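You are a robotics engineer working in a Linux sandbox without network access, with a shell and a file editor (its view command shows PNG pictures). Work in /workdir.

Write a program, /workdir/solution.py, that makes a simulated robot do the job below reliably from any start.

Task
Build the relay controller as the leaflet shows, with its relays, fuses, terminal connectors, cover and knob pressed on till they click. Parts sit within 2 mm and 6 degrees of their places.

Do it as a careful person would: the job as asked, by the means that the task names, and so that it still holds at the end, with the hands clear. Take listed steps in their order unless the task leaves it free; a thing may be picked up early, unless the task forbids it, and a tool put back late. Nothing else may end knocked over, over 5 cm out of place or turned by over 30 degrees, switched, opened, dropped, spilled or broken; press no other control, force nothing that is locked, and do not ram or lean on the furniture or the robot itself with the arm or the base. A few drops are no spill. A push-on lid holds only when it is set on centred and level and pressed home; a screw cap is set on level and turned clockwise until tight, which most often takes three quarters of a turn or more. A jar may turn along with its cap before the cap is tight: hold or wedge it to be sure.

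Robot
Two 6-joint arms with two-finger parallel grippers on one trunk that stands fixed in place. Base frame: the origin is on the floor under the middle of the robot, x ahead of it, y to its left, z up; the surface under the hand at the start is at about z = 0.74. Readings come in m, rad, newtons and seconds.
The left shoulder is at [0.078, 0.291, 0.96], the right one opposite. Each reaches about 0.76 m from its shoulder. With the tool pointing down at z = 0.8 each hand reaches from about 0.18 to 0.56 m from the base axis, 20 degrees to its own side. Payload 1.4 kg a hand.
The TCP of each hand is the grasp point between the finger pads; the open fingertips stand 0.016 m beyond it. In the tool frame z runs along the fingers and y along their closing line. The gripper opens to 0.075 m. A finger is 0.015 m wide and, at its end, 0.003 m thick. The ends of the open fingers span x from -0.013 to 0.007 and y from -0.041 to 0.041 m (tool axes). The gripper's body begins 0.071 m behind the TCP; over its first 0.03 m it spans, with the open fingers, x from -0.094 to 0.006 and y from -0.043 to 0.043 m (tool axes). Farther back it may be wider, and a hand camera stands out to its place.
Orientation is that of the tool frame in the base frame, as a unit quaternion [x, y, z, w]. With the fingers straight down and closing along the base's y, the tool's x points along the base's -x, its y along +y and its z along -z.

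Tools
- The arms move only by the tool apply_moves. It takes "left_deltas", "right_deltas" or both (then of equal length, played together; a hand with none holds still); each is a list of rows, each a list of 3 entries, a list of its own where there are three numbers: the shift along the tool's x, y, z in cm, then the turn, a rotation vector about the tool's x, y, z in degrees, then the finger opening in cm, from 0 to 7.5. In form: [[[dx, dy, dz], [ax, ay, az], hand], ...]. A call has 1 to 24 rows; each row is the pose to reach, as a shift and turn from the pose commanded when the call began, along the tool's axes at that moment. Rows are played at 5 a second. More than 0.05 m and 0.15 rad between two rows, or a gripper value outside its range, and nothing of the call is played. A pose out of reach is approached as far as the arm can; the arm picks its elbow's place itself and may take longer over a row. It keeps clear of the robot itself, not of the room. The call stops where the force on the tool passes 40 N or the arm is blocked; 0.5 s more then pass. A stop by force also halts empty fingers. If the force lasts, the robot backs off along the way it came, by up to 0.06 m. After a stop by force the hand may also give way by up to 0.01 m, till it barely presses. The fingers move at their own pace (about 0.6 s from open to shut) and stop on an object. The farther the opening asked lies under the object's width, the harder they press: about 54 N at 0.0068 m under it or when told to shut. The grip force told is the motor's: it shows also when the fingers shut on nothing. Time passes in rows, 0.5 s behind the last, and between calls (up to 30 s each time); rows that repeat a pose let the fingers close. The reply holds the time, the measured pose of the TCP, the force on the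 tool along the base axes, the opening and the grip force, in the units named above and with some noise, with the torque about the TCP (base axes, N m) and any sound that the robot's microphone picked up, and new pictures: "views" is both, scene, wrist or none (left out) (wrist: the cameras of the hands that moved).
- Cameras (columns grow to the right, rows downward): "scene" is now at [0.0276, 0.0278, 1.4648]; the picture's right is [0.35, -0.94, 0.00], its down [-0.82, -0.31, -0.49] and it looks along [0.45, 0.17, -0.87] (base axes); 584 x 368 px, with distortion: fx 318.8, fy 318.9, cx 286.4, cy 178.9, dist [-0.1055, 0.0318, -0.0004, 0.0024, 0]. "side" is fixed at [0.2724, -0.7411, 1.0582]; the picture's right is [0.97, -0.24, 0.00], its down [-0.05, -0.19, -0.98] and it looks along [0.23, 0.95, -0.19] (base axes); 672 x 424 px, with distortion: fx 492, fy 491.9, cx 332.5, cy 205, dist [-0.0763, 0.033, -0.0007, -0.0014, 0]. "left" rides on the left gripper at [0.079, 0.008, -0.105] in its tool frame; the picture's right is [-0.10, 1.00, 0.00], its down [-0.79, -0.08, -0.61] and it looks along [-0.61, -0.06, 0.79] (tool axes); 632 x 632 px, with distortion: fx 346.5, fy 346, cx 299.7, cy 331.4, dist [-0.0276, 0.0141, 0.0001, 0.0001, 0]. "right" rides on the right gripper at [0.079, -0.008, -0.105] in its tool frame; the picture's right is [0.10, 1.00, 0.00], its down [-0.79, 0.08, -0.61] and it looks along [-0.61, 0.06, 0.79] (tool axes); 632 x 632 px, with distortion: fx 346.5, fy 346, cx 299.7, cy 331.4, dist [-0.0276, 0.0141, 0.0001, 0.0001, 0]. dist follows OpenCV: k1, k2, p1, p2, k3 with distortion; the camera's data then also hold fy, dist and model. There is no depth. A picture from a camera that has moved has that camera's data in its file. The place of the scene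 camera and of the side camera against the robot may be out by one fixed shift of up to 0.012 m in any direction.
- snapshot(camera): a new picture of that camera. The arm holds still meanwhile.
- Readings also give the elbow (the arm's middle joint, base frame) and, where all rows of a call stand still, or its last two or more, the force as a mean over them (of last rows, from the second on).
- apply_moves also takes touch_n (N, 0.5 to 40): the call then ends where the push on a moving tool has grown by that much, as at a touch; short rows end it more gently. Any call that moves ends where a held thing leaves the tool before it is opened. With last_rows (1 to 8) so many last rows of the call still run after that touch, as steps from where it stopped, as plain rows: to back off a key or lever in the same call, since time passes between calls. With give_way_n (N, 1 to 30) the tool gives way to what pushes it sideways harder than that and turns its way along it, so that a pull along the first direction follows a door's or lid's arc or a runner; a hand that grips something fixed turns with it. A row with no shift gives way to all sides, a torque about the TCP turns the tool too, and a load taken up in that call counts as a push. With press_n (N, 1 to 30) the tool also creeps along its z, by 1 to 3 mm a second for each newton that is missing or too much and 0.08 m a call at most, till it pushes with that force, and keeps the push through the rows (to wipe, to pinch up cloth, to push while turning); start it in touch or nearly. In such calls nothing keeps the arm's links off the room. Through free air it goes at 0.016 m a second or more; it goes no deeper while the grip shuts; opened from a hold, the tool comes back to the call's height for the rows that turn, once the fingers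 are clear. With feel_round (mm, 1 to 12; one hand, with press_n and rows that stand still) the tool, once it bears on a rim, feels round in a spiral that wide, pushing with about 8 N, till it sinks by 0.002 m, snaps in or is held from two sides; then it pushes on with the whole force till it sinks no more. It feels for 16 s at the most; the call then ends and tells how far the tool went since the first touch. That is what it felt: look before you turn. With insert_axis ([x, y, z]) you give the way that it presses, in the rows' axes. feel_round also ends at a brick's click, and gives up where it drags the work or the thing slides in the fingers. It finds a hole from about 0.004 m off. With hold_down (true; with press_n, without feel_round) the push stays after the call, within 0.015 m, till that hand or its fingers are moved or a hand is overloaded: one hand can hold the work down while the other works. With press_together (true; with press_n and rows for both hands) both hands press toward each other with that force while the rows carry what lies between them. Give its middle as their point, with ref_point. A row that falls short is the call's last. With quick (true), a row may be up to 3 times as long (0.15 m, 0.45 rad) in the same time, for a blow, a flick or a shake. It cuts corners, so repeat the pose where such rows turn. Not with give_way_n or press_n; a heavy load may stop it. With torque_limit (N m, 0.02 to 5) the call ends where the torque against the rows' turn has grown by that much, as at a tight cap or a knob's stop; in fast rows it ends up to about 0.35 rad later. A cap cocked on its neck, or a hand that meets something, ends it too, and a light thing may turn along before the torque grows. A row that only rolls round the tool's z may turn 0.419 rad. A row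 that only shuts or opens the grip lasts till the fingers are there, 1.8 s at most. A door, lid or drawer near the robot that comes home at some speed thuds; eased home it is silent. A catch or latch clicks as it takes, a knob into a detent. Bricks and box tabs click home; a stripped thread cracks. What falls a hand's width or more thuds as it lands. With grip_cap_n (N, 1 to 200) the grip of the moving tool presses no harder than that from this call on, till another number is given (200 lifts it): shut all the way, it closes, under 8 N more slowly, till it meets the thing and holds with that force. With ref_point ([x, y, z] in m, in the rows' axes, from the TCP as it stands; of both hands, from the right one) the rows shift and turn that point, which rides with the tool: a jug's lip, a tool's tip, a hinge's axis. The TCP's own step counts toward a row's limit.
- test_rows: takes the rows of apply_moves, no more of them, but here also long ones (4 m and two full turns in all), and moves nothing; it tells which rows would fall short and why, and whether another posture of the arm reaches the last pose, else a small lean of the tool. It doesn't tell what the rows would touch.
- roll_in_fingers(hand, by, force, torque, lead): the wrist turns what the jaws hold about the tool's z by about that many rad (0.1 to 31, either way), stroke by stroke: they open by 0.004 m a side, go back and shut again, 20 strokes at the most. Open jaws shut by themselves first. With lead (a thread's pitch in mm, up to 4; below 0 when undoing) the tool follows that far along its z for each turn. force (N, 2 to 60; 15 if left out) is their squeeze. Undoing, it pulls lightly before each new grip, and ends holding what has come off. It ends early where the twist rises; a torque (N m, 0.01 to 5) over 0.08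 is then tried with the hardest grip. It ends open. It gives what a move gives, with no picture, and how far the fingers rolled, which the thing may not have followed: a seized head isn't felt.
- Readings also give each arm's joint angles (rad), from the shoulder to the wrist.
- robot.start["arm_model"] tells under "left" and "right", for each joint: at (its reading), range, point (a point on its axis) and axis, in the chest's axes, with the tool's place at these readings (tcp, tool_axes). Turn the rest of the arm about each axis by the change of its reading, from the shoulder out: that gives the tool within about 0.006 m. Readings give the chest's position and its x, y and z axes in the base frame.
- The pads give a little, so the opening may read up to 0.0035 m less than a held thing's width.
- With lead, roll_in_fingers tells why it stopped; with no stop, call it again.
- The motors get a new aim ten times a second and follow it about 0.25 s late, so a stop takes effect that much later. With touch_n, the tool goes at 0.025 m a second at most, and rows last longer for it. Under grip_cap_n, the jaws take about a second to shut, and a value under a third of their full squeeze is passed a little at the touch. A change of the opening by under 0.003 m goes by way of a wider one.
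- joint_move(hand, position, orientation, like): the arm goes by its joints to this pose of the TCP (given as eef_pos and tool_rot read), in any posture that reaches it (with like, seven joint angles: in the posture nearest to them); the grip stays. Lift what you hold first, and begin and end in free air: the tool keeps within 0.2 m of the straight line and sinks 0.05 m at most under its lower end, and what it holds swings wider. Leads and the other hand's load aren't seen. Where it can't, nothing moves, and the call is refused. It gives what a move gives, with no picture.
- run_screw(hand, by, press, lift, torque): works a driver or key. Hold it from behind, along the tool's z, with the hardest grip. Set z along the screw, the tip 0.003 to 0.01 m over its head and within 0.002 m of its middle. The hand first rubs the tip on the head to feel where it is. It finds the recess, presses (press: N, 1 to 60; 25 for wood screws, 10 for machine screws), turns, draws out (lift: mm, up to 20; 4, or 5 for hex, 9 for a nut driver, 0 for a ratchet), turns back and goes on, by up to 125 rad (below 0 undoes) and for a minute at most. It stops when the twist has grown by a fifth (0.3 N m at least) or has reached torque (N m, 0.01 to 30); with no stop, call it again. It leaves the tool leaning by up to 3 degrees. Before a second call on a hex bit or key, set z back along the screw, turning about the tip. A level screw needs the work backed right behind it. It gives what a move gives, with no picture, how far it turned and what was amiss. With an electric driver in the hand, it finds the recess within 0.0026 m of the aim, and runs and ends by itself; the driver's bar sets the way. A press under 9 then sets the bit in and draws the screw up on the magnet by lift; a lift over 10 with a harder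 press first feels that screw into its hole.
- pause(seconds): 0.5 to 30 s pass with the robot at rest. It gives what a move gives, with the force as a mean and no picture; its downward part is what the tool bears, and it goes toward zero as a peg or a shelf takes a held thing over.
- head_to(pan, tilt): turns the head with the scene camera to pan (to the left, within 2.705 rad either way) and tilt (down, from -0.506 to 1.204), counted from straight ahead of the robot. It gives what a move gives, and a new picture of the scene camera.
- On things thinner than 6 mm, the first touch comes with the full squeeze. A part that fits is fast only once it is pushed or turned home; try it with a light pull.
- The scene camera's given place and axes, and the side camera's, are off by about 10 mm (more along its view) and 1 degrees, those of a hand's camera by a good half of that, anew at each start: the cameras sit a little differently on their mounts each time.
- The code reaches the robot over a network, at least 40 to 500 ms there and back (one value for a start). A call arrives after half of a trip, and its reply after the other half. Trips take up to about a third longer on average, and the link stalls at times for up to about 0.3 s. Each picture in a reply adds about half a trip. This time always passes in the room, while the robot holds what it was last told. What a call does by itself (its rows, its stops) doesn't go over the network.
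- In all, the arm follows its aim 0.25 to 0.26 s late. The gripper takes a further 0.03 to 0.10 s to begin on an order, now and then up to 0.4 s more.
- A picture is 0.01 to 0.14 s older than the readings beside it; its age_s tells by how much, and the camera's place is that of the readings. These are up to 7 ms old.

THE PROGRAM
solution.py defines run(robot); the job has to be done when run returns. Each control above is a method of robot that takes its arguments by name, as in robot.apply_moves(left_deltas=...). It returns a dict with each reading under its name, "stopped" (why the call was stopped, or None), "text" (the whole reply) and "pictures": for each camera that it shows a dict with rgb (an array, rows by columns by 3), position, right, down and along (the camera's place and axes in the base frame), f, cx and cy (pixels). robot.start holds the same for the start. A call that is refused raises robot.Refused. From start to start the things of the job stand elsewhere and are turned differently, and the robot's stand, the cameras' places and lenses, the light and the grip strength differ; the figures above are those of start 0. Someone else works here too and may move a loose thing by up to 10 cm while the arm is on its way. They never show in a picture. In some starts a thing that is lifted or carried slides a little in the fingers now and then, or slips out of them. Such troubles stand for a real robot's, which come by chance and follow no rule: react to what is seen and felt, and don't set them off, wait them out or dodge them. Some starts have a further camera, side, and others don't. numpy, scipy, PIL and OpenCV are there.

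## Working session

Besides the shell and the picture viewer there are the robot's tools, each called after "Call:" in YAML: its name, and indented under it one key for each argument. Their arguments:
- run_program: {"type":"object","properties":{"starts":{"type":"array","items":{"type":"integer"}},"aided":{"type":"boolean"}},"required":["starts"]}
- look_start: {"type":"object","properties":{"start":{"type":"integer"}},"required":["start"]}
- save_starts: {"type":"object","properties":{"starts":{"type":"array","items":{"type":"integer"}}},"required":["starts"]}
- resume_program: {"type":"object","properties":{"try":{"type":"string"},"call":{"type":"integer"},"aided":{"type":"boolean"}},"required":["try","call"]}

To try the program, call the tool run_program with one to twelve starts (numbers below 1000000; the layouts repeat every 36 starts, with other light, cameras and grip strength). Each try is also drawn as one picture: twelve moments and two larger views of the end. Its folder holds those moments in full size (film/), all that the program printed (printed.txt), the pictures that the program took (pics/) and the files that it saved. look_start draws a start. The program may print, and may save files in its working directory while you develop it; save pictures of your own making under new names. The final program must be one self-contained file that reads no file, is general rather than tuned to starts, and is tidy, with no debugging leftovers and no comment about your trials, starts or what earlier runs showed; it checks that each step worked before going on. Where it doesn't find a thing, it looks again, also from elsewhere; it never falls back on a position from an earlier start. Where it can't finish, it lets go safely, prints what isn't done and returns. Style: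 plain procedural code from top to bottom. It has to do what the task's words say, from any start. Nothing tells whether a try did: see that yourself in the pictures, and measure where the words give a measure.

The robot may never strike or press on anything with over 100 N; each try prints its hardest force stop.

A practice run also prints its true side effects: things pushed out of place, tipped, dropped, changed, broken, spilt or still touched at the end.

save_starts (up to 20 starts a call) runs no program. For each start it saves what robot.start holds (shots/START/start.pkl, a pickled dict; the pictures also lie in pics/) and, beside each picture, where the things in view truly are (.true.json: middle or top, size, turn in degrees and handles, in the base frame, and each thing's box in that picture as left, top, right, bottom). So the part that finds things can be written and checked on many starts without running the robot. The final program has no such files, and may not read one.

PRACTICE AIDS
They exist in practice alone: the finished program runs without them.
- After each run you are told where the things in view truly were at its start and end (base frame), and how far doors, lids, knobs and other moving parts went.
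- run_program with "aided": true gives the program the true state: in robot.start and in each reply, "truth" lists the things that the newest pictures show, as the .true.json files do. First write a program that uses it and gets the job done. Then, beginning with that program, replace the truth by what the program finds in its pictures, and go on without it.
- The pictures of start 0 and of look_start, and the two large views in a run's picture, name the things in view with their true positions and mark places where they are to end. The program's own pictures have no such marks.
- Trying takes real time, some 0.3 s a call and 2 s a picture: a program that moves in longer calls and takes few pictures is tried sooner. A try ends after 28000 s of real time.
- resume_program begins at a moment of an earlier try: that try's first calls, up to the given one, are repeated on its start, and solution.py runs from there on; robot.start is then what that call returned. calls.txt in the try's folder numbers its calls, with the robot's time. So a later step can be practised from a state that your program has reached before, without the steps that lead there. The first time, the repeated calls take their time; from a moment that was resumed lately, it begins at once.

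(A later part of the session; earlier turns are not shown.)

```bash
cd /workdir; cat src/l_fit.py
```

```text
# ---------------------------------------------------------------- pressing parts home

# For each part: how far over its seat it may first touch, under what height it is pressed, under what height
# it stands safely in its guides, and the forces with which it is pressed.
FITS = {"board": (13, 3.5, 3.5, (14,)), "relay": (6, 5.25, 4.2, (17, 23, 28)), "fuse": (8, 7.1, 6.2, (18, 22)),
        "connector": (7, 4, 4, (15, 22)), "cover": (13, 4, 4, (18, 26)), "knob": (10.5, 7, 7, (15, 24))}
PINNED = ("relay", "fuse")   # these land with their pins on a level floor
# Where a part is slid to find its seat: mm across the line between the fingers, and along it.
SEARCH = [(0, 0), (0, 0), (0.8, 0.1), (-0.8, -0.1), (0.3, 0.6), (-0.3, -0.6), (2, 0), (-2, 0.2), (3, -0.2), (-3, 0)]


def find_housing(view, housing, others):
    """Fits the housing with all that is in it; true if it was made out."""
    firmness = slack(housing["pose"], UP, 4, 2, 2, 1)
    result = refit(view, housing["shape"], housing["pose"], firmness, view["screens"] + others, 2.5)
    made_out = result["share"] > 0.45 and result["found"] > 50
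    if made_out:
        housing["pose"] = result["pose"]
    return made_out


def misfit(seat, pose, shape):
    """How a part lies against its seat, in the housing's axes: its shift, its turn about the vertical, and its highest lift."""
    error = inv(shift(*seat[:3, 3])) @ pose @ inv(seat) @ shift(*seat[:3, 3])
    lift = (carry(pose, shape["corners"]) - carry(seat, shape["corners"]))[shape["corners"][:, 2] < 8.5, 2].max()
    return np.r_[error[:2, 3], 0], heading(error[:2, 0]), lift


def held_misfit(hand, housing, seat):
    """Looks how the load lies against its seat; None if the housing is not made out."""
    view, part = look(hand), arms[hand]["load"]
    if not find_housing(view, housing, [(part["shape"], view["tool"] @ inv(part["grip"]))]):
        return None
    result = fit(view, part["shape"], *in_fingers(view, part, 0.5), view["screens"] + bodies([housing]), (3, 2))
    pose = inv(housing["pose"]) @ result["pose"]
    lift, ray = misfit(seat, pose, part["shape"])[2], (inv(housing["pose"]) @ view["pose"])[:3, 3] - carry(pose, [(0, 0, 28)])[0]
    if family(part["kind"]) in PINNED and part.get("misjudged") is None and lift < FITS[family(part["kind"])][0] + 2.5:
        part["misjudged"] = FITS[family(part["kind"])][0] - lift   # distance is told less surely than direction
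    return misfit(seat, shift(*ray / ray[2] * (part.get("misjudged") or 0)) @ pose, part["shape"])


def relax(hand, point):
    """Takes the push off a hand that has pressed."""
    bear(hand, unloaded(hand, tool(hand), point), -0.5 * UP, point)


def press(hand, housing, seat, aim, below):
    """Presses the load down; true if it clicks or sinks below some height over its seat."""
    part, clicks = arms[hand]["load"], link["clicks"]
    point = inv(part["grip"])[:3, 3]
    for force in FITS[family(part["kind"])][3]:
        if not bear(hand, aim, -force * UP, point, 6) or link["clicks"] > clicks:
            break
    bear(hand, aim, -8 * UP, point, 3)
    seen = None if link["clicks"] > clicks else held_misfit(hand, housing, seat)
    return link["clicks"] > clicks or (seen is not None and seen[2] < below)


def hover(hand, housing, seat):
    """Brings the load just over its seat, a large one exactly so; gives the tool's pose, or None if it was stopped."""
    part = arms[hand]["load"]
    pose = housing["pose"] @ shift(0, 0, FITS[family(part["kind"])][0] + 2) @ seat @ part["grip"]
    for heights in ((19, 9, 3, 0), (9, 3, 0), (9, 3, 0)):
        if not glide(hand, pose, heights):
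            return None
        seen = held_misfit(hand, housing, seat) if part["kind"] in LARGE else None
        if seen is None or not 0.7 < norm(seen[0]) < 8:
            break
        pose = shift(*(pose[:3, 3] - housing["pose"][:3, :3] @ seen[0])) @ turn(Z, -seen[1]) @ frame(pose[:3, :3], 0)
    return pose


def engage(hand, housing, seat):
    """Lands the load on its seat, slides it lightly till it enters and presses it down; true if it went in."""
    part, clicks = arms[hand]["load"], link["clicks"]
    touch, ready, safe, _ = FITS[family(part["kind"])]
    point, along, part["misjudged"] = inv(part["grip"])[:3, 3], (seat @ part["grip"])[:3, 1], None
    attitude, push = hover(hand, housing, seat), 0.6 if part["kind"] in LARGE else 1.4
    if attitude is None:
        return False
    land(hand, 3)
    before, wanted, unmoved = None, None, 0
    for step in SEARCH + [None]:
        seen = held_misfit(hand, housing, seat) if holds(hand) and link["clicks"] == clicks else None
        if seen is None or norm(seen[0]) > 8 or seen[2] > touch + 8:
            return link["clicks"] > clicks
        offset, yaw, lift = seen
        if before is not None:
            push = np.clip(push + np.clip((1 + (wanted - offset) @ unit(wanted - before)) / 6, -0.35, 0.3), 0.3, 2.4)
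            unmoved = unmoved + 1 if norm(offset - before) < 0.3 and norm(offset) < 2 else 0
        attitude = turn(Z, heading((tool(hand) @ inv(attitude))[:2, 0]) - yaw) @ attitude
        rest, before = unloaded(hand, attitude, point), None
        if (lift < ready and norm(offset) < 3.5) or unmoved == 3:
            if press(hand, housing, seat, shift(0, 0, -lift) @ rest, max(safe, lift - 0.7) if unmoved >= 3 else safe):
                return True
            rest = unloaded(hand, attitude, point)
        if step is not None:
            before, wanted = offset, step[0] * np.cross(along, UP) + step[1] * along
            way = housing["pose"][:3, :3] @ (wanted - offset)
            bear(hand, rest, -UP, point, 2)
            bear(hand, shift(*way) @ rest, push * unit(way) - UP, point, 6)
            bear(hand, shift(*(way - 3 * UP)) @ rest, -7 * UP, point, 3)
    return unmoved > 5   # only its guides hold a part so fast


def seated_lift(hand, housing, part, seat):
    """How far a part that was let go stands over its seat, or None if it is not seen there."""
    view, pose = look(hand), housing["pose"] @ seat
    find_housing(view, housing, [(part["shape"], pose)])
    pose = housing["pose"] @ seat
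    results = [fit(view, part["shape"], shift(0, 0, lift) @ pose, slack(pose, UP, 0.5, 1, 4, 1.5), view["screens"] + bodies([housing]), (4, 3, 2))
               for lift in (0, 3)]
    best = max(results, key=lambda result: result["share"])
    offset, _, lift = misfit(seat, inv(housing["pose"]) @ best["pose"], part["shape"])
    return lift if best["share"] > 0.35 and norm(offset) < 2 else None


def push_home(hand, housing, part, seat):
    """Presses on the top of a part with the shut fingertips till it clicks."""
    clicks, tip = link["clicks"], np.array([1.3, 0, 16])
    top = seat @ shift(0, 0, HANDLES.get(part["kind"], part["shape"]["solids"][0])[0][:, 2].max() + 2)
    grips = top @ pointing(np.array([0, 180])) @ shift(*-tip)
    grip = grips[efforts(hand, relief(), housing["pose"][None], grips, np.zeros(2, int))[0].argmin()]
    if not (travel(hand, housing["pose"] @ grip, 0) and glide(hand, housing["pose"] @ grip, (22,))):
        return
    find_housing(look(hand), housing, [(part["shape"], housing["pose"] @ seat)])
    glide(hand, housing["pose"] @ grip, (9, 3))
    land(hand, 3)
    aim = shift(0, 0, -1) @ unloaded(hand, housing["pose"] @ grip, tip)
    for force in (22, 27, 32):
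        if not bear(hand, aim, -force * UP, tip, 7) or link["clicks"] > clicks:
            break
    relax(hand, tip)
    lift_clear(hand)


def approach(hand, housing, seat):
    """Brings the load over its seat by way of a place beside the housing, where both show well; false if either is lost."""
    part = arms[hand]["load"]
    over = shift(0, 0, FITS[family(part["kind"])][0]) @ seat
    beside = housing["pose"] @ shift(0, np.array([-1, 1]) * (85 if part["kind"] in LARGE else 105) - seat[1, 3], 48) @ seat
    beside = beside[np.argmin(radial(hand, beside[:, :3, 3])[1] + 1000 * (leeway(hand, beside @ part["grip"]) < 3))]
    if not carry_to(hand, beside):
        return False
    settle(hand, way_up(hand, beside @ part["grip"])[0], 3)
    view = look(hand)
    check_grip(hand, view, bodies([housing]), 3)
    found = find_housing(view, housing, [(part["shape"], view["tool"] @ inv(part["grip"]))])
    if not carry_to(hand, housing["pose"] @ over):
        return False
    glide(hand, housing["pose"] @ over @ part["grip"], (22,))
    if part["kind"] != "board":
        view = look(hand)
        found = find_housing(view, housing, [(part["shape"], view["tool"] @ inv(part["grip"]))])
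    return found


def make_sure(hand, housing, part, seat, clicks):
    """Lets a part go in its seat and, if it has not clicked, pushes it home; the board does not click."""
    let_go(hand, 10)
    for attempt in range(3):
        lift = seated_lift(hand, housing, part, seat)
        if link["clicks"] > clicks or (lift is not None and lift < 1.3 and (part["kind"] == "board" or attempt == 2)):
            housing["shape"] = joined(housing["shape"], part["shape"], seat)
            return
        if attempt < 2:
            push_home(hand, housing, part, seat)
    raise RuntimeError(f"the {part['kind']} does not go home")


def insert(hand, housing, seat):
    """Fits the load on its seat and presses it home; false if it is loose on the table again."""
    part, clicks, went_in = arms[hand]["load"], link["clicks"], False
    for _ in range(2):
        if went_in or not approach(hand, housing, seat):
            break
        went_in = engage(hand, housing, seat)
        relax(hand, inv(part["grip"])[:3, 3])
    if went_in:
        make_sure(hand, housing, part, seat, clicks)
    housing["pose"] = levelled("housing", housing["pose"])
    if arms[hand]["load"]:
        set_aside_load(hand)
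    return went_in


# ---------------------------------------------------------------- the job

def set_aside_load(hand):
    """Sets what a hand holds down at a free place."""
    part, layers = arms[hand]["load"], relief()
    if not holds(hand):
        return lost(hand)
    places = free_places(part, layers, RESTS[1:3] if family(part["kind"]) == "fuse" else RESTS[:1])
    cost = efforts(hand, layers, places, part["grip"][None], np.array([round(opening(hand))]))[0][:, 0]
    put(hand, places[cost.argmin()])


def clear_away(thing, site):
    """Moves a loose thing to a free place outside the work zone."""
    size = np.ptp(thing["shape"]["corners"], axis=0).max() / 2 + 20
    for _ in range(4):
        if not inspect(thing):
            return
        places = free_places(thing, relief(), [rest_of(thing["pose"])],
                             lambda spots: distance_to_zone(site, np.c_[spots, 0 * spots[:, 0]][:, None]) > size)
        move = plan(thing, places, norm(places[:, :2, 3] - (330, 250), axis=1) / 30, False) if len(places) else None
        if move is None or (take(thing, move) and put(move["hand"], move["target"]) and move["goal"] is not None):
            return


def in_the_way(site):
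    return [thing for thing in things if thing["kind"] not in ("housing", "tray", "leaflet") and distance_to_zone(site, outskirts(thing)) == 0]


def place_housing():
    """Sets the housing where the building hand reaches all of it with ease."""
    for _ in range(8):
        housing = locate("housing")
        sites, costs = best_sites(housing)
        stays = site_costs(housing, housing["pose"][None])[0] < costs[0] + 20
        blockers = in_the_way(housing["pose"] if stays else sites[0])
        if blockers:
            clear_away(blockers[0], housing["pose"] if stays else sites[0])
            continue
        free = [not in_the_way(site) for site in sites]
        move = None if stays else plan(housing, sites[free], costs[free], False)
        if move is None:
            return housing
        if take(housing, move):
            put(move["hand"], move["target"])
    return locate("housing")


def mount(kind, seats, housing):
    """Brings a part of some kind to the housing, gripping it anew as often as needed, and fits it."""
    for _ in range(12):
        part = locate(kind)
        move = plan(part, housing["pose"] @ seats, np.zeros(len(seats)), True)
        if move is None:
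            near = [other for other in things if other is not part and other["kind"] in (*PAINTS, "cover", "board")
                    and norm((outskirts(other) - middle_of(part))[:, :2], axis=1).min() < 60]
            for blocker in (in_the_way(housing["pose"]) + near)[:1]:
                clear_away(blocker, housing["pose"])
        elif take(part, move):
            if move["goal"] is None:
                put(move["hand"], move["target"], move["margins"][1])
            elif insert(move["hand"], housing, seats[move["goal"]]):
                return
            else:
                locate("housing")
    raise RuntimeError(f"the {kind} could not be fitted")


def withdraw():
    for hand in SIDE:
        if arms[hand]["load"]:
            set_aside_load(hand)
        park(hand)


def run(robot):
    begin(robot)
    to_do = [task for step in STEPS for task in step]
    try:
        get_ready()
        housing = place_housing()
        while to_do:
            mount(*to_do[0], housing)
            print("fitted:", to_do.pop(0)[0])
    except (RuntimeError, robot.Refused) as trouble:
        print(f"stopped because {trouble}; not fitted:", ", ".join(kind for kind, _ in to_do))
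    try:
        withdraw()
    except robot.Refused as trouble:
        print("could not withdraw the hands:", trouble)
```

```bash
cd /workdir; cat src/k_hands.py
```

```text
# ---------------------------------------------------------------- travelling

SAFE_Z = TABLE_Z + 82


def radial(hand, points):
    """The heading of points from an arm's shoulder, and their distance from it."""
    out = (points - shoulder(hand))[..., :2]
    return heading(out), norm(out, axis=-1)


def lowest(hand, poses):
    """The height of the lowest point of a hand and its load."""
    load, points = arms[hand]["load"], [(0, 0, 16), *lattice([-96, 9], [-66, 66], [-60]), *lattice([101], [-26, 26], [-101])]
    if load:
        points = np.vstack([points, carry(inv(load["grip"]), load["shape"]["corners"] - (0, 0, 15 * (load["kind"] in LARGE)))])
    return carry(poses, points)[..., 2].min(-1)


def way_up(hand, pose):
    """Poses that lead from one near the table to a safe height, and then in from the leaflet."""
    bearing, distance = radial(hand, pose[:3, 3])
    inward = np.arange(0, 200, 4)[:, None] * -turn(Z, bearing)[:2, 0]
    raised = shift(*inward.T, max(0, SAFE_Z - lowest(hand, pose))) @ pose
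    first, easy = ((leeway(hand, raised) > spare).argmax() for spare in (1, 6))
    return [raised[first], raised[int(np.clip((distance - 520) / 4, max(first, easy * (easy < 10)), len(raised) - 1))]]


def travel(hand, goal, gap=None):
    """Takes a hand to a safe height over a pose, the other hand having made way; false if it was stopped."""
    for other in SIDE:
        if other != hand:
            park(other)
    arms[hand]["parked"] = False
    return fly(hand, goal, gap)


def fly(hand, goal, gap=None):
    here, (up, out), (down, back) = tool(hand), way_up(hand, tool(hand)), way_up(hand, goal)
    rise, path = straight(here, up), []
    if up[2, 3] > here[2, 3] + 20:
        rise = straight(here, shift(0, 0, 16) @ here, 9) + straight(shift(0, 0, 16) @ here, up) + [up]
    if norm((here - goal)[:2, 3]) > 40 or slant(here[:3, :3].T, goal[:3, :3].T).max() > 20:
        path += straight(up, out) * int(norm(up - out) > 1)
        arc = np.array(sweep(hand, out, back))
        arc[:, 2, 3] += np.maximum(0, SAFE_Z - lowest(hand, arc))
        path += list(arc) + [back] * 3
    else:
        path += straight(up, down) + [down] * 3
    if gap in (None, arms[hand]["gap"]) or up[2, 3] < here[2, 3] + 5:
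        arrived = play(hand, rise + path, gap)
    else:
        arrived = play(hand, rise) and drive(hand, inverse(hand, np.array(path)), gap)
    return arrived and (path[-1] is down or norm(back - down) < 1 or move(hand, down))


def park(hand):
    if not arms[hand]["parked"]:
        arms[hand]["parked"] = fly(hand, shift(110, 555 * SIDE[hand], 1000) @ pointing(79 * SIDE[hand]), 75)


def viewpoint(hand, target, postures, distance):
    """The first pose within reach, of some rolls, pitches and outward tilts, from which the hand's camera has a target before it."""
    roll, pitch, outward = np.transpose(postures)
    poses = turn(Z, radial(hand, target)[0]) @ turn(Y, -outward) @ pointing(roll, pitch)
    poses[:, :3, 3] = target - poses[:, :3, :3] @ carry(arms[hand]["eye"], [distance * unit(np.array([0, -0.3, 1]))])[0]
    poses[:, 2, 3] += np.maximum(0, SAFE_Z - lowest(hand, poses))
    usable = (leeway(hand, poses) > 5) & (room(relief(), poses, gripper_points(75)) == len(MARGINS) - 1)
    return poses[usable.argmax()] if usable.any() else None


def look_at(hand, target, postures, distance):
    """A picture of a place on the table from a hand's camera, or None."""
    pose = viewpoint(hand, target, postures, distance)
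    if pose is None or not travel(hand, pose, 75):
        return None
    settle(hand, pose, 12)
    return look(hand)


# ---------------------------------------------------------------- getting ready

HEAD_POSES = [(0.15, 0.9), (0.5, 0.85), (-0.25, 0.95)]
CALIBRATION_POSTURES = [(0, 0), (0, 28), (-45, 15), (-90, 0), (-90, -25), (45, -10), (90, 0), (90, 25)]


def survey(number=0):
    for hand in SIDE:
        park(hand)
    return overview(*HEAD_POSES[number % len(HEAD_POSES)])


def find_all_large():
    """Finds the tray, the board, the cover and the housing with the head's camera; gives those sightings."""
    sightings = []
    for number in range(len(HEAD_POSES)):
        view = survey(number)
        for kind in ("tray", "board", "cover", "housing"):
            result = dict(share=0) if known(kind) else find_large(view, kind)
            if result["share"] > 0.5:
                things.append(dict(kind=kind, shape=SHAPES[kind], pose=levelled(kind, result["pose"])))
                sightings.append(sighting(view, things[-1], result))
        find_leaflet(view)
        if all(known(kind) for kind in LARGE):
            break
    if not all(known(kind) for kind in ("board", "cover", "housing")):
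        raise RuntimeError("the housing, the board or the cover is not to be seen")
    return sightings


def calibrate(sightings):
    """Looks at the large things in many postures, to learn where the hands and cameras truly are."""
    for hand in ("left", "right"):
        count = 0
        marks = sorted((thing for thing in things if thing["kind"] in LARGE), key=lambda thing: radial(hand, thing["pose"][:3, 3])[1])
        for number, (roll, pitch) in enumerate(CALIBRATION_POSTURES):
            for outward in (0, 15, 30, 45):
                posture = [(roll, pitch, outward)]
                in_reach = [mark for mark in marks if viewpoint(hand, mark["pose"][:3, 3], posture, 290) is not None]
                if in_reach:
                    break
            view = in_reach and look_at(hand, in_reach[-1 if number == 1 else number % len(in_reach)]["pose"][:3, 3], posture, 290)
            for mark in marks if view else []:
                shown = in_plain_sight(view, outskirts(mark), covered(view, view["screens"], 5)).mean() > 0.7
                result = sight(view, mark, 35 if count < 3 else 14, True) if shown and norm(mark["pose"][:3, 3] - view["pose"][:3, 3]) < 430 else None
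                if result and result["share"] > 0.55:
                    sightings.append(sighting(view, mark, result))
                    count += 1
            if count and (number < 3 or number == len(CALIBRATION_POSTURES) - 1):
                solve_calibration(sightings)
        if count < 3 and hand == BUILDER:
            raise RuntimeError("the hand's camera does not make out the large parts")
    solve_calibration(sightings)


def get_ready():
    for hand in SIDE:
        park(hand)
        find_fingers(hand)
    calibrate(find_all_large())
    view = survey()
    find_leaflet(view)
    notice(view)


# ---------------------------------------------------------------- seeking, taking and setting down

def inspect(thing, number=0):
    """Looks at a thing from near; true if it is there, and then its pose is exact."""
    target = middle_of(thing)
    hands = sorted(SIDE, key=lambda hand: radial(hand, target)[1] - 600 * (hand == BUILDER and radial(hand, target)[1] < 575))
    postures = lattice(np.roll([0, 40, -40], -number), [12, 25, 38, 0, -15], [0])
    view = look_at(hands[0], target, postures, 290 if thing["kind"] in LARGE else 195)
    view = view or look_at(hands[0], target, postures, 340) or look_at(hands[1], target, postures, 300)
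    seen = notice(view) if view else []
    for other in seen:
        if other["kind"] in PAINTS and (other is thing or not other["sure"]) and norm(middle_of(other) - target) < 85:
            other["sure"] = examine(view, other)
    if thing["kind"] == "housing" and thing["shape"] is SHAPES["housing"] and view:
        mark = yellow_end(view, thing["pose"])
        thing["pose"] = thing["pose"] @ turn(Z, 180 * (mark < 0))
        if abs(mark) < 0.3:
            return False
    return any(other is thing for other in seen) and thing.get("sure", True)


def locate(kind):
    """A loose part of some kind, freshly seen from near; it is sought anew where it is not found."""
    for number in range(9):
        candidates = sorted(known(kind), key=lambda thing: (-thing.get("handled", 0), thing.get("doubts", 0), radial(BUILDER, middle_of(thing))[1]))
        if candidates and candidates[0].get("doubts", 0) < 2:
            thing, before = candidates[0], middle_of(candidates[0])
            if inspect(thing, thing.get("doubts", 0)) and norm(middle_of(thing) - before) < 40:
                thing["doubts"] = 0
                return thing
            thing.update(doubts=thing.get("doubts", 0) + 1, handled=0)
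            continue
        view = survey(number)
        notice(view)
        for thing in candidates:
            thing["doubts"] = 0
            result = find_large(view, kind) if kind in LARGE else dict(share=0)
            if result["share"] > 0.5:
                thing["pose"] = levelled(kind, result["pose"])
    raise RuntimeError(f"the {kind} is not to be found")


def refit(view, shape, pose, firmness, others, reach):
    """Fits a body that may lie some mm off its expected pose, in its plane of freedom."""
    results = [fit(view, shape, pose, firmness, others, (6, 4, 3, 2))]
    if results[0]["share"] < 0.62:
        spreads, axes = np.linalg.eigh(inv(firmness))
        offsets = lattice(*[np.linspace(-reach, reach, 9)] * 3) * np.sqrt(spreads[3:]) @ axes[:, 3:].T
        trials = np.array([pose @ twist(offset) for offset in offsets])
        results += [fit(view, shape, trial, firmness, others, (5, 3, 2), pose) for trial in by_edges(view, shape, pose, trials, others, 2)]
    return max(results, key=lambda result: result["share"] + 0.06 * (result is results[0]))


def neighbours(thing):
    return bodies(other for other in things if other is not thing and (other.get("sure") or other["kind"] in LARGE)
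                  and norm((outskirts(other) - middle_of(thing))[:, :2], axis=1).min() < 70)


def holds(hand):
    return opening(hand) > 2.5


def take(thing, move):
    """Grips a thing as planned; false if it was not where it had been or was not caught."""
    hand, gap = move["hand"], move["width"] + 8 + min(10, 2 * move["margins"][0] - 2)
    thing["tried"] = thing.get("tried", []) + [move["grip"]]
    if not travel(hand, thing["pose"] @ move["grip"], gap):
        return False
    for near in (True, False):
        if near:
            glide(hand, thing["pose"] @ move["grip"], (40, 24))
        else:
            settle(hand, way_up(hand, thing["pose"] @ move["grip"])[0], 8)
        view = look(hand)
        result = refit(view, thing["shape"], thing["pose"], slack(thing["pose"], UP, 3.5, 3, 3, 0.25), view["screens"] + neighbours(thing), 3)
        if result["share"] > 0.42 and norm((result["pose"] - thing["pose"])[:3, 3]) < 13:
            break
    else:
        return False
    goal = result["pose"] @ move["grip"]
    if not glide(hand, goal, (13, 4, 0) if near else (40, 24, 13, 4, 0)):
        return False
    x, _, z, _, pitch, _ = untwist(inv(goal) @ tool(hand))
    set_fingers(hand, 0)
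    if not holds(hand) or (move["goal"] is not None and abs(opening(hand) + 1.2 - move["width"]) > 3.5):
        set_fingers(hand, gap)
        return False
    forget(thing)
    thing.update(grip=move["grip"] @ shift(x, 0, z) @ turn(Y, pitch), handled=link["reply"]["clock"], tried=[])
    arms[hand]["load"] = thing
    return True


def lift_clear(hand):
    path = straight(tool(hand), shift(0, 0, 32) @ tool(hand), 9)
    play(hand, path + path[-1:])


def let_go(hand, slackness):
    """Opens the fingers a little and lifts them clear; the thing counts as lying where it was held."""
    thing, arms[hand]["load"] = arms[hand]["load"], None
    thing["pose"] = tool(hand) @ inv(thing["grip"])
    set_fingers(hand, opening(hand) + slackness)
    lift_clear(hand)
    return thing


def lost(hand):
    """Notes that a thing has left the fingers, somewhere on the way."""
    thing, arms[hand]["load"] = arms[hand]["load"], None
    spot = tool(hand)[:3, 3]
    thing.update(roughly(thing["kind"], spot) if thing["kind"] in PAINTS else dict(pose=levelled(thing["kind"], tool(hand) @ inv(thing["grip"]))))
    things.append(thing)


def in_fingers(view, thing, looseness):
    """Where a load is expected in a picture, and how firmly; a fuse is seen from straight above, which does not tell its tilt."""
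    pose = view["tool"] @ inv(thing["grip"])
    spin = 0.1 if family(thing["kind"]) == "fuse" else 3 * looseness
    return pose, slack(pose, view["tool"][:3, 1], 1.5 * looseness, spin, 0.5 * looseness, 0.8 * looseness)


def check_grip(hand, view, others, reach):
    """Measures how the load sits in the fingers, in which it may have slid; gives the share of its edges seen."""
    thing = arms[hand]["load"]
    result = refit(view, thing["shape"], *in_fingers(view, thing, 1), view["screens"] + others, reach)
    if result["share"] > 0.4:
        thing["grip"] = inv(result["pose"]) @ view["tool"]
    return result["share"]


def carry_to(hand, pose):
    """Brings the load over a pose; false if it was lost."""
    for _ in range(3):
        if travel(hand, pose @ arms[hand]["load"]["grip"]) or not holds(hand):
            break
    if not holds(hand):
        lost(hand)
    return holds(hand)


def put(hand, pose, margin=6):
    """Sets the load down on the table; false if it was lost on the way."""
    if not carry_to(hand, pose):
        return False
    thing = arms[hand]["load"]
    glide(hand, pose @ thing["grip"], (25,))
    check_grip(hand, look(hand), [], 3)
    glide(hand, pose @ thing["grip"], (10, 3))
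    land(hand, 2.5)
    let_go(hand, 8 + min(6, 2 * margin - 2))
    thing.update(pose=pose, sure=True)
    things.append(thing)
    return True
```

```bash
cd /workdir; cat src/a_base.py src/b_shapes.py src/d_motion.py
```

```text
"""Builds the relay controller: board, relays, fuses, connectors, cover and knob.

Lengths are in mm, angles in degrees, and a pose is a 4 x 4 matrix in the base frame.
"""
from functools import cache

import cv2
import numpy as np
from numpy.linalg import inv, norm
from scipy.linalg import eigh
from scipy.optimize import least_squares
from scipy.spatial import ConvexHull
from scipy.spatial.transform import Rotation

X, Y, Z = 0, 1, 2
UP = np.array([0.0, 0.0, 1.0])
TABLE_Z = 740.0

link = {}     # the robot and its latest reply
arms = {}     # for each hand: its calibration, its finger opening and what it holds
things = []   # what is known to be on the table


# ---------------------------------------------------------------- geometry

def identities(shape):
    return np.tile(np.eye(4), tuple(shape) + (1, 1))


def shift(x, y, z):
    T = identities(np.broadcast(x, y, z).shape)
    T[..., 0, 3], T[..., 1, 3], T[..., 2, 3] = x, y, z
    return T


def turn(axis, degrees):
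    a = np.radians(degrees)
    i, j = (axis + 1) % 3, (axis + 2) % 3
    T = identities(np.shape(a))
    T[..., i, i] = T[..., j, j] = np.cos(a)
    T[..., j, i], T[..., i, j] = np.sin(a), -np.sin(a)
    return T


def frame(R, position):
    T = np.eye(4)
    T[:3, :3], T[:3, 3] = R, position
    return T


def twist(v):
    """The pose for a shift and a rotation vector."""
    return frame(Rotation.from_rotvec(v[3:], degrees=True).as_matrix(), v[:3])


def untwist(T):
    return np.r_[T[:3, 3], Rotation.from_matrix(T[:3, :3]).as_rotvec(degrees=True)]


def carry(T, points):
    """Points moved by a pose, or by each of several poses."""
    return np.asarray(points, float) @ np.swapaxes(T[..., :3, :3], -1, -2) + T[..., None, :3, 3]


def unit(v):
    return v / (norm(v, axis=-1, keepdims=True) + 1e-12)


def lattice(*axes):
    return np.stack(np.meshgrid(*axes, indexing="ij"), -1).reshape(-1, len(axes))


def spread(half, step):
    n = int(np.ceil(half / step))
    return np.arange(-n, n + 1) * float(step)


def heading(v):
    return np.degrees(np.arctan2(v[..., 1], v[..., 0]))


def slant(a, b):
    """The angle between two directions."""
    return np.degrees(np.arccos(np.clip((unit(a) * unit(b)).sum(-1), -1, 1)))


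# ---------------------------------------------------------------- the arms' joints

SIDE = {"left": 1, "right": -1}
DOWN = np.diag([-1.0, 1.0, -1.0, 1.0])
UPPER_ARM, FOREARM, FOREARM_BEND = 264.0, np.hypot(245, 60), np.degrees(np.arctan2(60, 245))
LOWEST = np.array([-148.0, -88, 31, -82, 6, -117])
HIGHEST = np.array([173.0, 118, 175, 84, 174, 117])
STIFFNESS = np.array([80.0, 80, 80, 10, 10, 10])   # N m per rad


def shoulder(hand):
    return np.array([60.0, 300.0 * SIDE[hand], 960.0])


def forward(hand, q):
    """The tool's pose for joint angles."""
    s, q = SIDE[hand], np.moveaxis(q, -1, 0)
    return (shift(*shoulder(hand)) @ turn(Z, -s * q[0]) @ shift(20, 0, 0) @ turn(Y, q[1])
            @ shift(0, 0, UPPER_ARM) @ turn(Y, q[2]) @ shift(-60, 0, 245) @ turn(Y, q[3] - 180)
            @ shift(0, 0, -74) @ turn(X, s * (q[4] - 90)) @ turn(Z, s * q[5])
            @ shift(-44, 0, -166.5) @ DOWN)


def inverse(hand, T):
    """The joint angles for a tool's pose; beyond reach the elbow comes out straight."""
    s = SIDE[hand]
    wrist = (T @ np.array([-44, 0, -166.5, 1]))[..., :3] - shoulder(hand)
    swing = heading(wrist)
    local = turn(Z, -swing) @ T
    pitch = np.arctan2(local[..., 0, 2], -local[..., 2, 2])
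    lean = np.degrees(np.arcsin(np.clip(local[..., 1, 2], -1, 1)))
    out = np.hypot(wrist[..., 0], wrist[..., 1]) - 20 - 74 * np.sin(pitch)
    rise = wrist[..., 2] + 74 * np.cos(pitch)
    bend = np.arccos(np.clip((out ** 2 + rise ** 2 - UPPER_ARM ** 2 - FOREARM ** 2)
                             / (2 * UPPER_ARM * FOREARM), -1, 1))
    upper = np.degrees(np.arctan2(out, rise)
                       - np.arctan2(FOREARM * np.sin(bend), UPPER_ARM + FOREARM * np.cos(bend)))
    elbow, pitch = np.degrees(bend) + FOREARM_BEND, np.degrees(pitch)
    roll = heading((turn(X, -lean) @ turn(Y, pitch) @ local @ DOWN)[..., :2, 0])
    return np.stack([-s * swing, upper, elbow, 180 - pitch - upper - elbow, 90 + s * lean, s * roll], -1)


def pointing(yaw, pitch=0.0, lean=0.0):
    """The tool turned down, its camera facing along yaw and its fingers pitched that way."""
    return turn(Z, yaw) @ turn(Y, -np.asarray(pitch)) @ turn(X, lean) @ DOWN


def leeway(hand, T):
    """How many degrees the joints have to spare at a pose; less where the hand comes near the trunk or the upper arm."""
    q = inverse(hand, T) - arms[hand]["offset"]
    beyond = np.abs(carry(T, [(-32, 0, -23), (-44, 0, -120), (53, 0, -211)])) - (130, 380, 950)
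    from_trunk = (norm(np.maximum(beyond, 0), axis=-1) - (93, 111, 27)).min(-1)
    stretched, folded = 71 + 0.2 * q[..., 2] - q[..., 3], 148 + q[..., 1] - q[..., 2]
    return np.min([np.minimum(q - LOWEST, HIGHEST - q).min(-1), from_trunk / 2, stretched, folded], axis=0)

# ---------------------------------------------------------------- shapes
# A shape is a union of convex solids, each given by its corners and its colour.

TABLE = np.array([150.0, 125.0, 102.0])
PCB, SOCKET, SLOT = (44, 96, 79), (40, 44, 47), (8, 10, 14)
SHELL, WHITE, NAVY, STEEL = (201, 200, 195), (208, 210, 212), (52, 74, 103), (150, 152, 152)
BLUE, GREEN, ORANGE, GREY = (50, 98, 178), (76, 153, 98), (215, 123, 50), (158, 162, 168)
YELLOW, RED, BLACK, FINGER = (222, 196, 36), (204, 52, 38), (34, 35, 37), (60, 60, 60)


def block(xs, ys, zs, colour, edged=True):
    return lattice(xs, ys, zs).astype(float), colour, edged


def slab(x, y, half_x, half_y, zs, colour, edged=True):
    return block((x - half_x, x + half_x), (y - half_y, y + half_y), zs, colour, edged)


def patch(x, y, half_x, half_y, z, colour):
    return slab(x, y, half_x, half_y, (z, z + 0.05), colour)


def drum(x, radii, zs, colour, sides=20):
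    angles = np.arange(sides) * 2 * np.pi / sides
    return np.array([(x + r * np.cos(a), r * np.sin(a), z) for r, z in zip(radii, zs) for a in angles]), colour, True


def well(x, y, half_x, half_y, wall, height, colour):
    return [solid for s in (-1, 1) for solid in (
        slab(x + s * (half_x - wall / 2), y, wall / 2, half_y, (0, height), colour),
        slab(x, y + s * (half_y - wall / 2), half_x - wall, wall / 2, (0, height), colour))]


def wall(axis, inner, bevel, outer, span, zs):
    """A wall of the housing that faces along an axis, with a lead-in at its inner top edge."""
    low, knee, top = zs
    section = [(inner, low), (inner, knee), (bevel, top), (outer, top), (outer, low)]
    return np.array([(a, b, z) if axis == X else (b, a, z) for a, z in section for b in span], float), SHELL, True


def shape_of(solids, pitch=1.0):
    """Faces for casting rays, and points along the edges for fitting."""
    faces, points, directions = [], [], []
    for corners, _, edged in solids:
        planes = ConvexHull(corners).equations
        on = np.abs(corners @ planes[:, :3].T + planes[:, 3]) < 1e-6
        distinct = np.unique(on, axis=1, return_index=True)[1]
        on = on[:, distinct].astype(int)
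        faces.append(planes[distinct])
        for a, b in zip(*np.nonzero(np.triu(on @ on.T >= 2, 1) * edged)):
            edge = corners[b] - corners[a]
            count = int(norm(edge) / pitch + 0.4)
            points += [corners[a] + edge * (k + 0.5) / count for k in range(count)]
            directions += [unit(edge)] * count
    corners = np.vstack([solid[0] for solid in solids])
    return dict(solids=solids, faces=faces, points=np.array(points), directions=np.array(directions),
                corners=corners, low=corners.min(0), high=corners.max(0))


def board_solids():
    solids = [slab(0, 0, 80, 50, (-1.6, 0), PCB), patch(-74, -35, 4.1, 4.1, 0, YELLOW),
              slab(-12, 37.2, 7, 7, (0, 0.6), SOCKET), slab(63, 0, 7.9, 7.9, (0, 10.7), STEEL),
              drum(63, (2.9, 2.9), (10.7, 53.5), BLACK, 12)]
    for x in (-66, -45, -24, -3):
        solids += well(x, 0, 9.8, 17.2, 1.3, 10.7, SOCKET) + [slab(x, 0, 8.5, 15.9, (0, 6.9), SOCKET, False)]
        solids += [patch(x, y, half, 0.8, 6.9, SLOT) for y, half in ((-10, 2.9), (-3, 2.9), (10, 4.9))]
    for x, colour in ((20, YELLOW), (37, RED)):
        solids += well(x, 0, 7.3, 17.2, 1.3, 12.6, SOCKET) + [slab(x, 0, 6, 15.9, (0, 8.9), SOCKET, False)]
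        solids += [patch(x, y, 0.8, 4.45, 8.9, SLOT) for y in (-8, 8)] + [patch(x, -20.9, 4.7, 2.6, 0, colour)]
    for x, y, half, colour in ((-46, -41, 12.75, GREEN), (0, -41, 12.75, GREEN), (46, -41, 12.75, GREEN),
                               (-46, 41, 7.75, ORANGE), (30, 41, 17.8, GREY)):
        solids += well(x, y, half, 6.65, 2.4, 7.7, colour)
    return solids


def housing_solids():
    solids = [slab(0, 0, 80, 50, (0, 4), (165, 165, 162), False), patch(-85.8, -41, 2.85, 9.7, 16, YELLOW)]
    for s in (-1, 1):
        solids += [wall(X, s * 80.1, s * 82, s * 90, (-54, 54), (0, 14.1, 16)),
                   wall(Y, s * 50.1, s * 52, s * 54, (-80.1, 80.1), (0, 14.1, 16)),
                   wall(X, s * 85.1, s * 87.1, s * 90, (-27.2, 27.2), (16, 20, 22))]
        solids += [wall(Y, t * 27.2, t * 29.2, t * 31.3, (s * 81, s * 90), (16, 20, 22)) for t in (-1, 1)]
        solids += [slab(0, s * y, 80, 1.5, (4, 8.9), SHELL) for y in (15, 44)]
    return solids


def cover_solids():
    return [slab(0, 0, 85, 27, (0, 36.5), WHITE), patch(-26.4, 0, 53.4, 20.55, 36.5, NAVY),
            drum(63, (4.55, 4.55), (36.5, 36.55), BLACK, 12)]


def relay_solids():
    pins = [slab(0, y, half, 0.6, (0, 6), STEEL) for y, half in ((-10, 2.3), (-3, 2.3), (10, 4.4))]
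    return [slab(0, 0, 6.88, 14.4, (6, 31.8), BLUE), patch(0, -9.55, 4, 2.55, 32, RED)] + pins


def fuse_solids(colour):
    return [slab(0, 0, 4.35, 14.4, (8, 29), colour)] + [slab(0, y, 0.4, 4.1, (0, 8), STEEL) for y in (-8, 8)]


def connector_solids(poles, colour):
    half = 1.4 + 2.52 * poles
    holes = [block((x - 1.5, x + 1.5), (-6.95, -6.9), (12.5, 18.5), BLACK) for x in 5.1 * (np.arange(poles) - (poles - 1) / 2)]
    return [slab(0, 0, half, 6.9, (7, 24), colour), slab(0, 0, half - 1.35, 4, (0, 7), colour),
            patch(0, -4.7, half - 1, 1.5, 24.2, WHITE)] + holes


# Sections through a finger: its z, the x of its front and back, its thickness, the relief of its back.
FINGER_SECTIONS = np.array([(16, 4.57, -2, 3.3, 1), (13.8, 5.97, -4.76, 2.78, 0), (1.1, 5.84, -16.66, 5.07, 0),
                            (-15.7, 5.84, -31.76, 8.34, 1), (-42, 6, -60, 24, 2)])


def finger_solids(gap):
    solids = []
    for s in (-1, 1):
        rings = [[(front, s * (gap / 2 + relief), z), (front, s * (gap / 2 + thick), z), (back, s * (gap / 2 + relief), z)]
                 for z, front, back, thick, relief in FINGER_SECTIONS]
        solids += [(np.array(rings[i] + rings[i + 1]), FINGER, i < 3) for i in range(4)]
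    return solids


PALM = block((-94, 12), (-62, 62), (-103, -58), FINGER, False)
SHAPES = {
    "housing": shape_of(housing_solids(), 2.5),
    "board": shape_of(board_solids(), 2.0),
    "cover": shape_of(cover_solids(), 2.0),
    "tray": shape_of([slab(0, 0, 105, 90, (0, 13), WHITE)], 2.5),
    "relay": shape_of(relay_solids()),
    "yellow fuse": shape_of(fuse_solids(YELLOW)),
    "red fuse": shape_of(fuse_solids(RED)),
    "green connector": shape_of(connector_solids(4, GREEN)),
    "orange connector": shape_of(connector_solids(2, ORANGE)),
    "grey connector": shape_of(connector_solids(6, GREY)),
    "knob": shape_of([drum(0, (11.2, 9.8), (0, 16), BLACK)]),
}


# ---------------------------------------------------------------- moving

def reading(hand):
    reply = link["reply"]
    return frame(Rotation.from_quat(reply[hand + "_tool_rot"]).as_matrix(), np.array(reply[hand + "_eef_pos"]) * 1000)


def corrected(hand, read):
    return forward(hand, inverse(hand, read) + arms[hand]["offset"])


def tool(hand):
    """Where the tool truly is, as far as the calibration tells."""
    return corrected(hand, reading(hand))


def opening(hand):
    return link["reply"][hand + "_finger_gap"] * 1000


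def support(hand):
    """The upward force on a hand."""
    return link["reply"][hand + "_force"][2]


def strain(hand, pose, push, point):
    """How far the soft joints must be told to go beyond a pose to push with a force at a point of the tool."""
    places = carry(forward(hand, inverse(hand, pose) + np.vstack([np.zeros(6), np.eye(6) / 100])), [point])[:, 0]
    return (places[1:] - places[0]) @ push * np.degrees(1) ** 2 / 10 / STIFFNESS


def listen(reply):
    link["clicks"] += any(word in str(reply.get("heard")) for word in ("snap", "click"))
    return reply


def in_short_steps(hand, angles):
    """Joint angles from those last asked, with more between any two that are too far apart for one row."""
    angles = np.vstack([arms[hand]["asked"], angles])
    poses = forward(hand, angles)
    counts = [int(max(norm(step[:3]) / 45, norm(step[3:]) / 7.9)) + 1 for step in map(untwist, inv(poses[:-1]) @ poses[1:])]
    return np.concatenate([np.linspace(a, b, count + 1)[1:] for a, b, count in zip(angles, angles[1:], counts)])


def drive(hand, angles, gap=None, **options):
    """Takes the joints through these angles from those last asked; true if all rows ran."""
    arm, angles = arms[hand], in_short_steps(hand, angles)
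    arm["gap"] = arm["gap"] if gap is None else float(np.clip(gap, 0, 75))
    for first in range(0, len(angles), 24):
        batch = angles[first:first + 24]
        steps = map(untwist, inv(forward(hand, arm["asked"] - arm["offset"])) @ forward(hand, batch - arm["offset"]))
        rows = [[(step[:3] / 10).tolist(), step[3:].tolist(), arm["gap"] / 10] for step in steps]
        link["reply"] = listen(link["robot"].apply_moves(**{hand + "_deltas": rows}, **options))
        arm["asked"] = batch[-1]
        if link["reply"]["stopped"] or any("out of reach" in key for key in link["reply"]):
            arm["asked"] = inverse(hand, tool(hand))
            return False
    return True


def play(hand, path, gap=None, **options):
    """Plays tool poses through free air, taking up what the joints have fallen short so far."""
    arms[hand]["asked"] = inverse(hand, tool(hand))
    return drive(hand, inverse(hand, np.array(path)), gap, **options)


def straight(start, end, step=40.0):
    """Poses along a straight line, without its start."""
    way = untwist(inv(start) @ end)
    count = int(max(norm(way[:3]) / step, norm(way[3:]) / 7.5)) + 1
    return [start @ twist(way * (k + 1) / count) for k in range(count)]


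def sweep(hand, start, end):
    """Poses along an even motion of the joints that never dips, without its start."""
    first, last = inverse(hand, start), inverse(hand, end)
    for count in range(1, 200):
        share = np.linspace(0, 1, count + 1)
        path = forward(hand, first + share[:, None] * (last - first))
        path[:, 2, 3] = np.maximum(path[:, 2, 3], start[2, 3] + share * (end[2, 3] - start[2, 3]))
        steps = inv(path[:-1]) @ path[1:]
        if norm(steps[:, :3, 3], axis=1).max() < 44 and np.trace(steps, axis1=1, axis2=2).min() > 2 + 2 * np.cos(0.135):
            return list(path[1:])


def move(hand, goal, gap=None, step=40.0, **options):
    return play(hand, straight(tool(hand), goal, step) + [goal], gap, **options)


def settle(hand, goal, tolerance=0.7):
    """Moves to a pose, and again for what the soft joints fell short."""
    for _ in range(5):
        miss = untwist(inv(tool(hand)) @ goal)
        if norm(miss[:3]) < tolerance and norm(miss[3:]) < max(0.7, tolerance / 2):
            break
        move(hand, goal)


def glide(hand, goal, heights):
    """Comes down on a pose by stages, each joint from one side, so that friction and play do not spoil the aim."""
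    slope = 0.03 * np.array([1, 0, 0, 0, norm((goal[:3, 3] - shoulder(hand))[:2]) / 190, 1.6])   # degrees per mm of height
    for height in [h for h in heights if h <= 25 or leeway(hand, shift(0, 0, h) @ goal) > 0]:
        here = inverse(hand, tool(hand))
        there = inverse(hand, shift(0, 0, height) @ goal) + min(height, 30) * slope
        count = int(min(norm(forward(hand, there)[:3, 3] - tool(hand)[:3, 3]) / 2, 7)) + 2
        if not play(hand, forward(hand, np.r_[np.linspace(here, there, count + 1)[1:], [there]])):
            return False
    return True


def bear(hand, pose, push, point, rows=5):
    """Goes evenly to a pose at which a point of the tool pushes with a force."""
    aim = inverse(hand, pose) + strain(hand, pose, push, point)
    return drive(hand, np.r_[np.linspace(arms[hand]["asked"], aim, rows + 1)[1:], [aim] * 2])


def land(hand, step):
    """Lowers the tool from free air till it bears on something."""
    start, free = tool(hand), support(hand)
    arms[hand]["asked"] = inverse(hand, start)
    for depth in step * np.arange(1, 7):
        if not bear(hand, shift(0, 0, -depth) @ start, 0 * UP, 0 * UP, 2) or support(hand) > free + 1.6:
            break


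def unloaded(hand, attitude, point):
    """The pose, turned like another, at which a point of the tool stays where it is but does not push."""
    here = carry(tool(hand), [point])[0] + 0.1 * support(hand) * UP
    return shift(*(here - carry(attitude, [point])[0])) @ attitude


def set_fingers(hand, gap, **options):
    play(hand, [tool(hand)] * 4, gap, **options)


def look(hand):
    """A picture from a hand's camera, with the fingers as they stand in it."""
    arm, picture = arms[hand], listen(link["robot"].snapshot(camera=hand))["pictures"][hand]
    read = camera_pose(picture) @ inv(arm["stated eye"])
    view = view_of(picture, corrected(hand, read) @ arm["eye"])
    view.update(hand=hand, stated=inverse(hand, read), tool=corrected(hand, read))
    view["screens"] = [(shape_of(finger_solids(opening(hand)) + [PALM]), view["tool"])]
    return view


def overview(pan, tilt):
    """A picture from the head's camera."""
    link["reply"] = link["robot"].head_to(pan=pan, tilt=tilt)
    picture = link["reply"]["pictures"]["scene"]
    return dict(view_of(picture, camera_pose(picture) @ link["head"]), hand=None, stated=camera_pose(picture), screens=[])


def find_fingers(hand):
    """Calibrates the place of a hand's camera by its open fingers."""
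    view = look(hand)
    shape, pose = shape_of(finger_solids(opening(hand))), view["tool"]
    trials = pose @ shift(*lattice(spread(18, 1.5), spread(14, 1.5), spread(22, 4)).T)
    firmness = np.diag(1 / np.array([6, 6, 8, 0.5, 0.5, 0.5]) ** 2)
    best = max((fit(view, shape, trial, firmness, expected=pose) for trial in by_edges(view, shape, pose, trials)),
               key=lambda result: result["share"])
    if best["share"] > 0.55:
        arms[hand]["eye"] = arms[hand]["finger eye"] = inv(best["pose"]) @ view["pose"]
        arms[hand]["finger weight"] = best["weight"]
    return best["share"] > 0.55


def begin(robot):
    link.update(robot=robot, reply=robot.start, head=np.eye(4), clicks=0)
    things.clear()
    for hand in SIDE:
        eye = inv(reading(hand)) @ camera_pose(robot.start["pictures"][hand])
        arms[hand] = {"offset": np.zeros(6), "stated eye": eye, "eye": eye, "finger eye": eye,
                      "finger weight": np.zeros((6, 6)), "gap": 75.0, "load": None, "parked": False}
```

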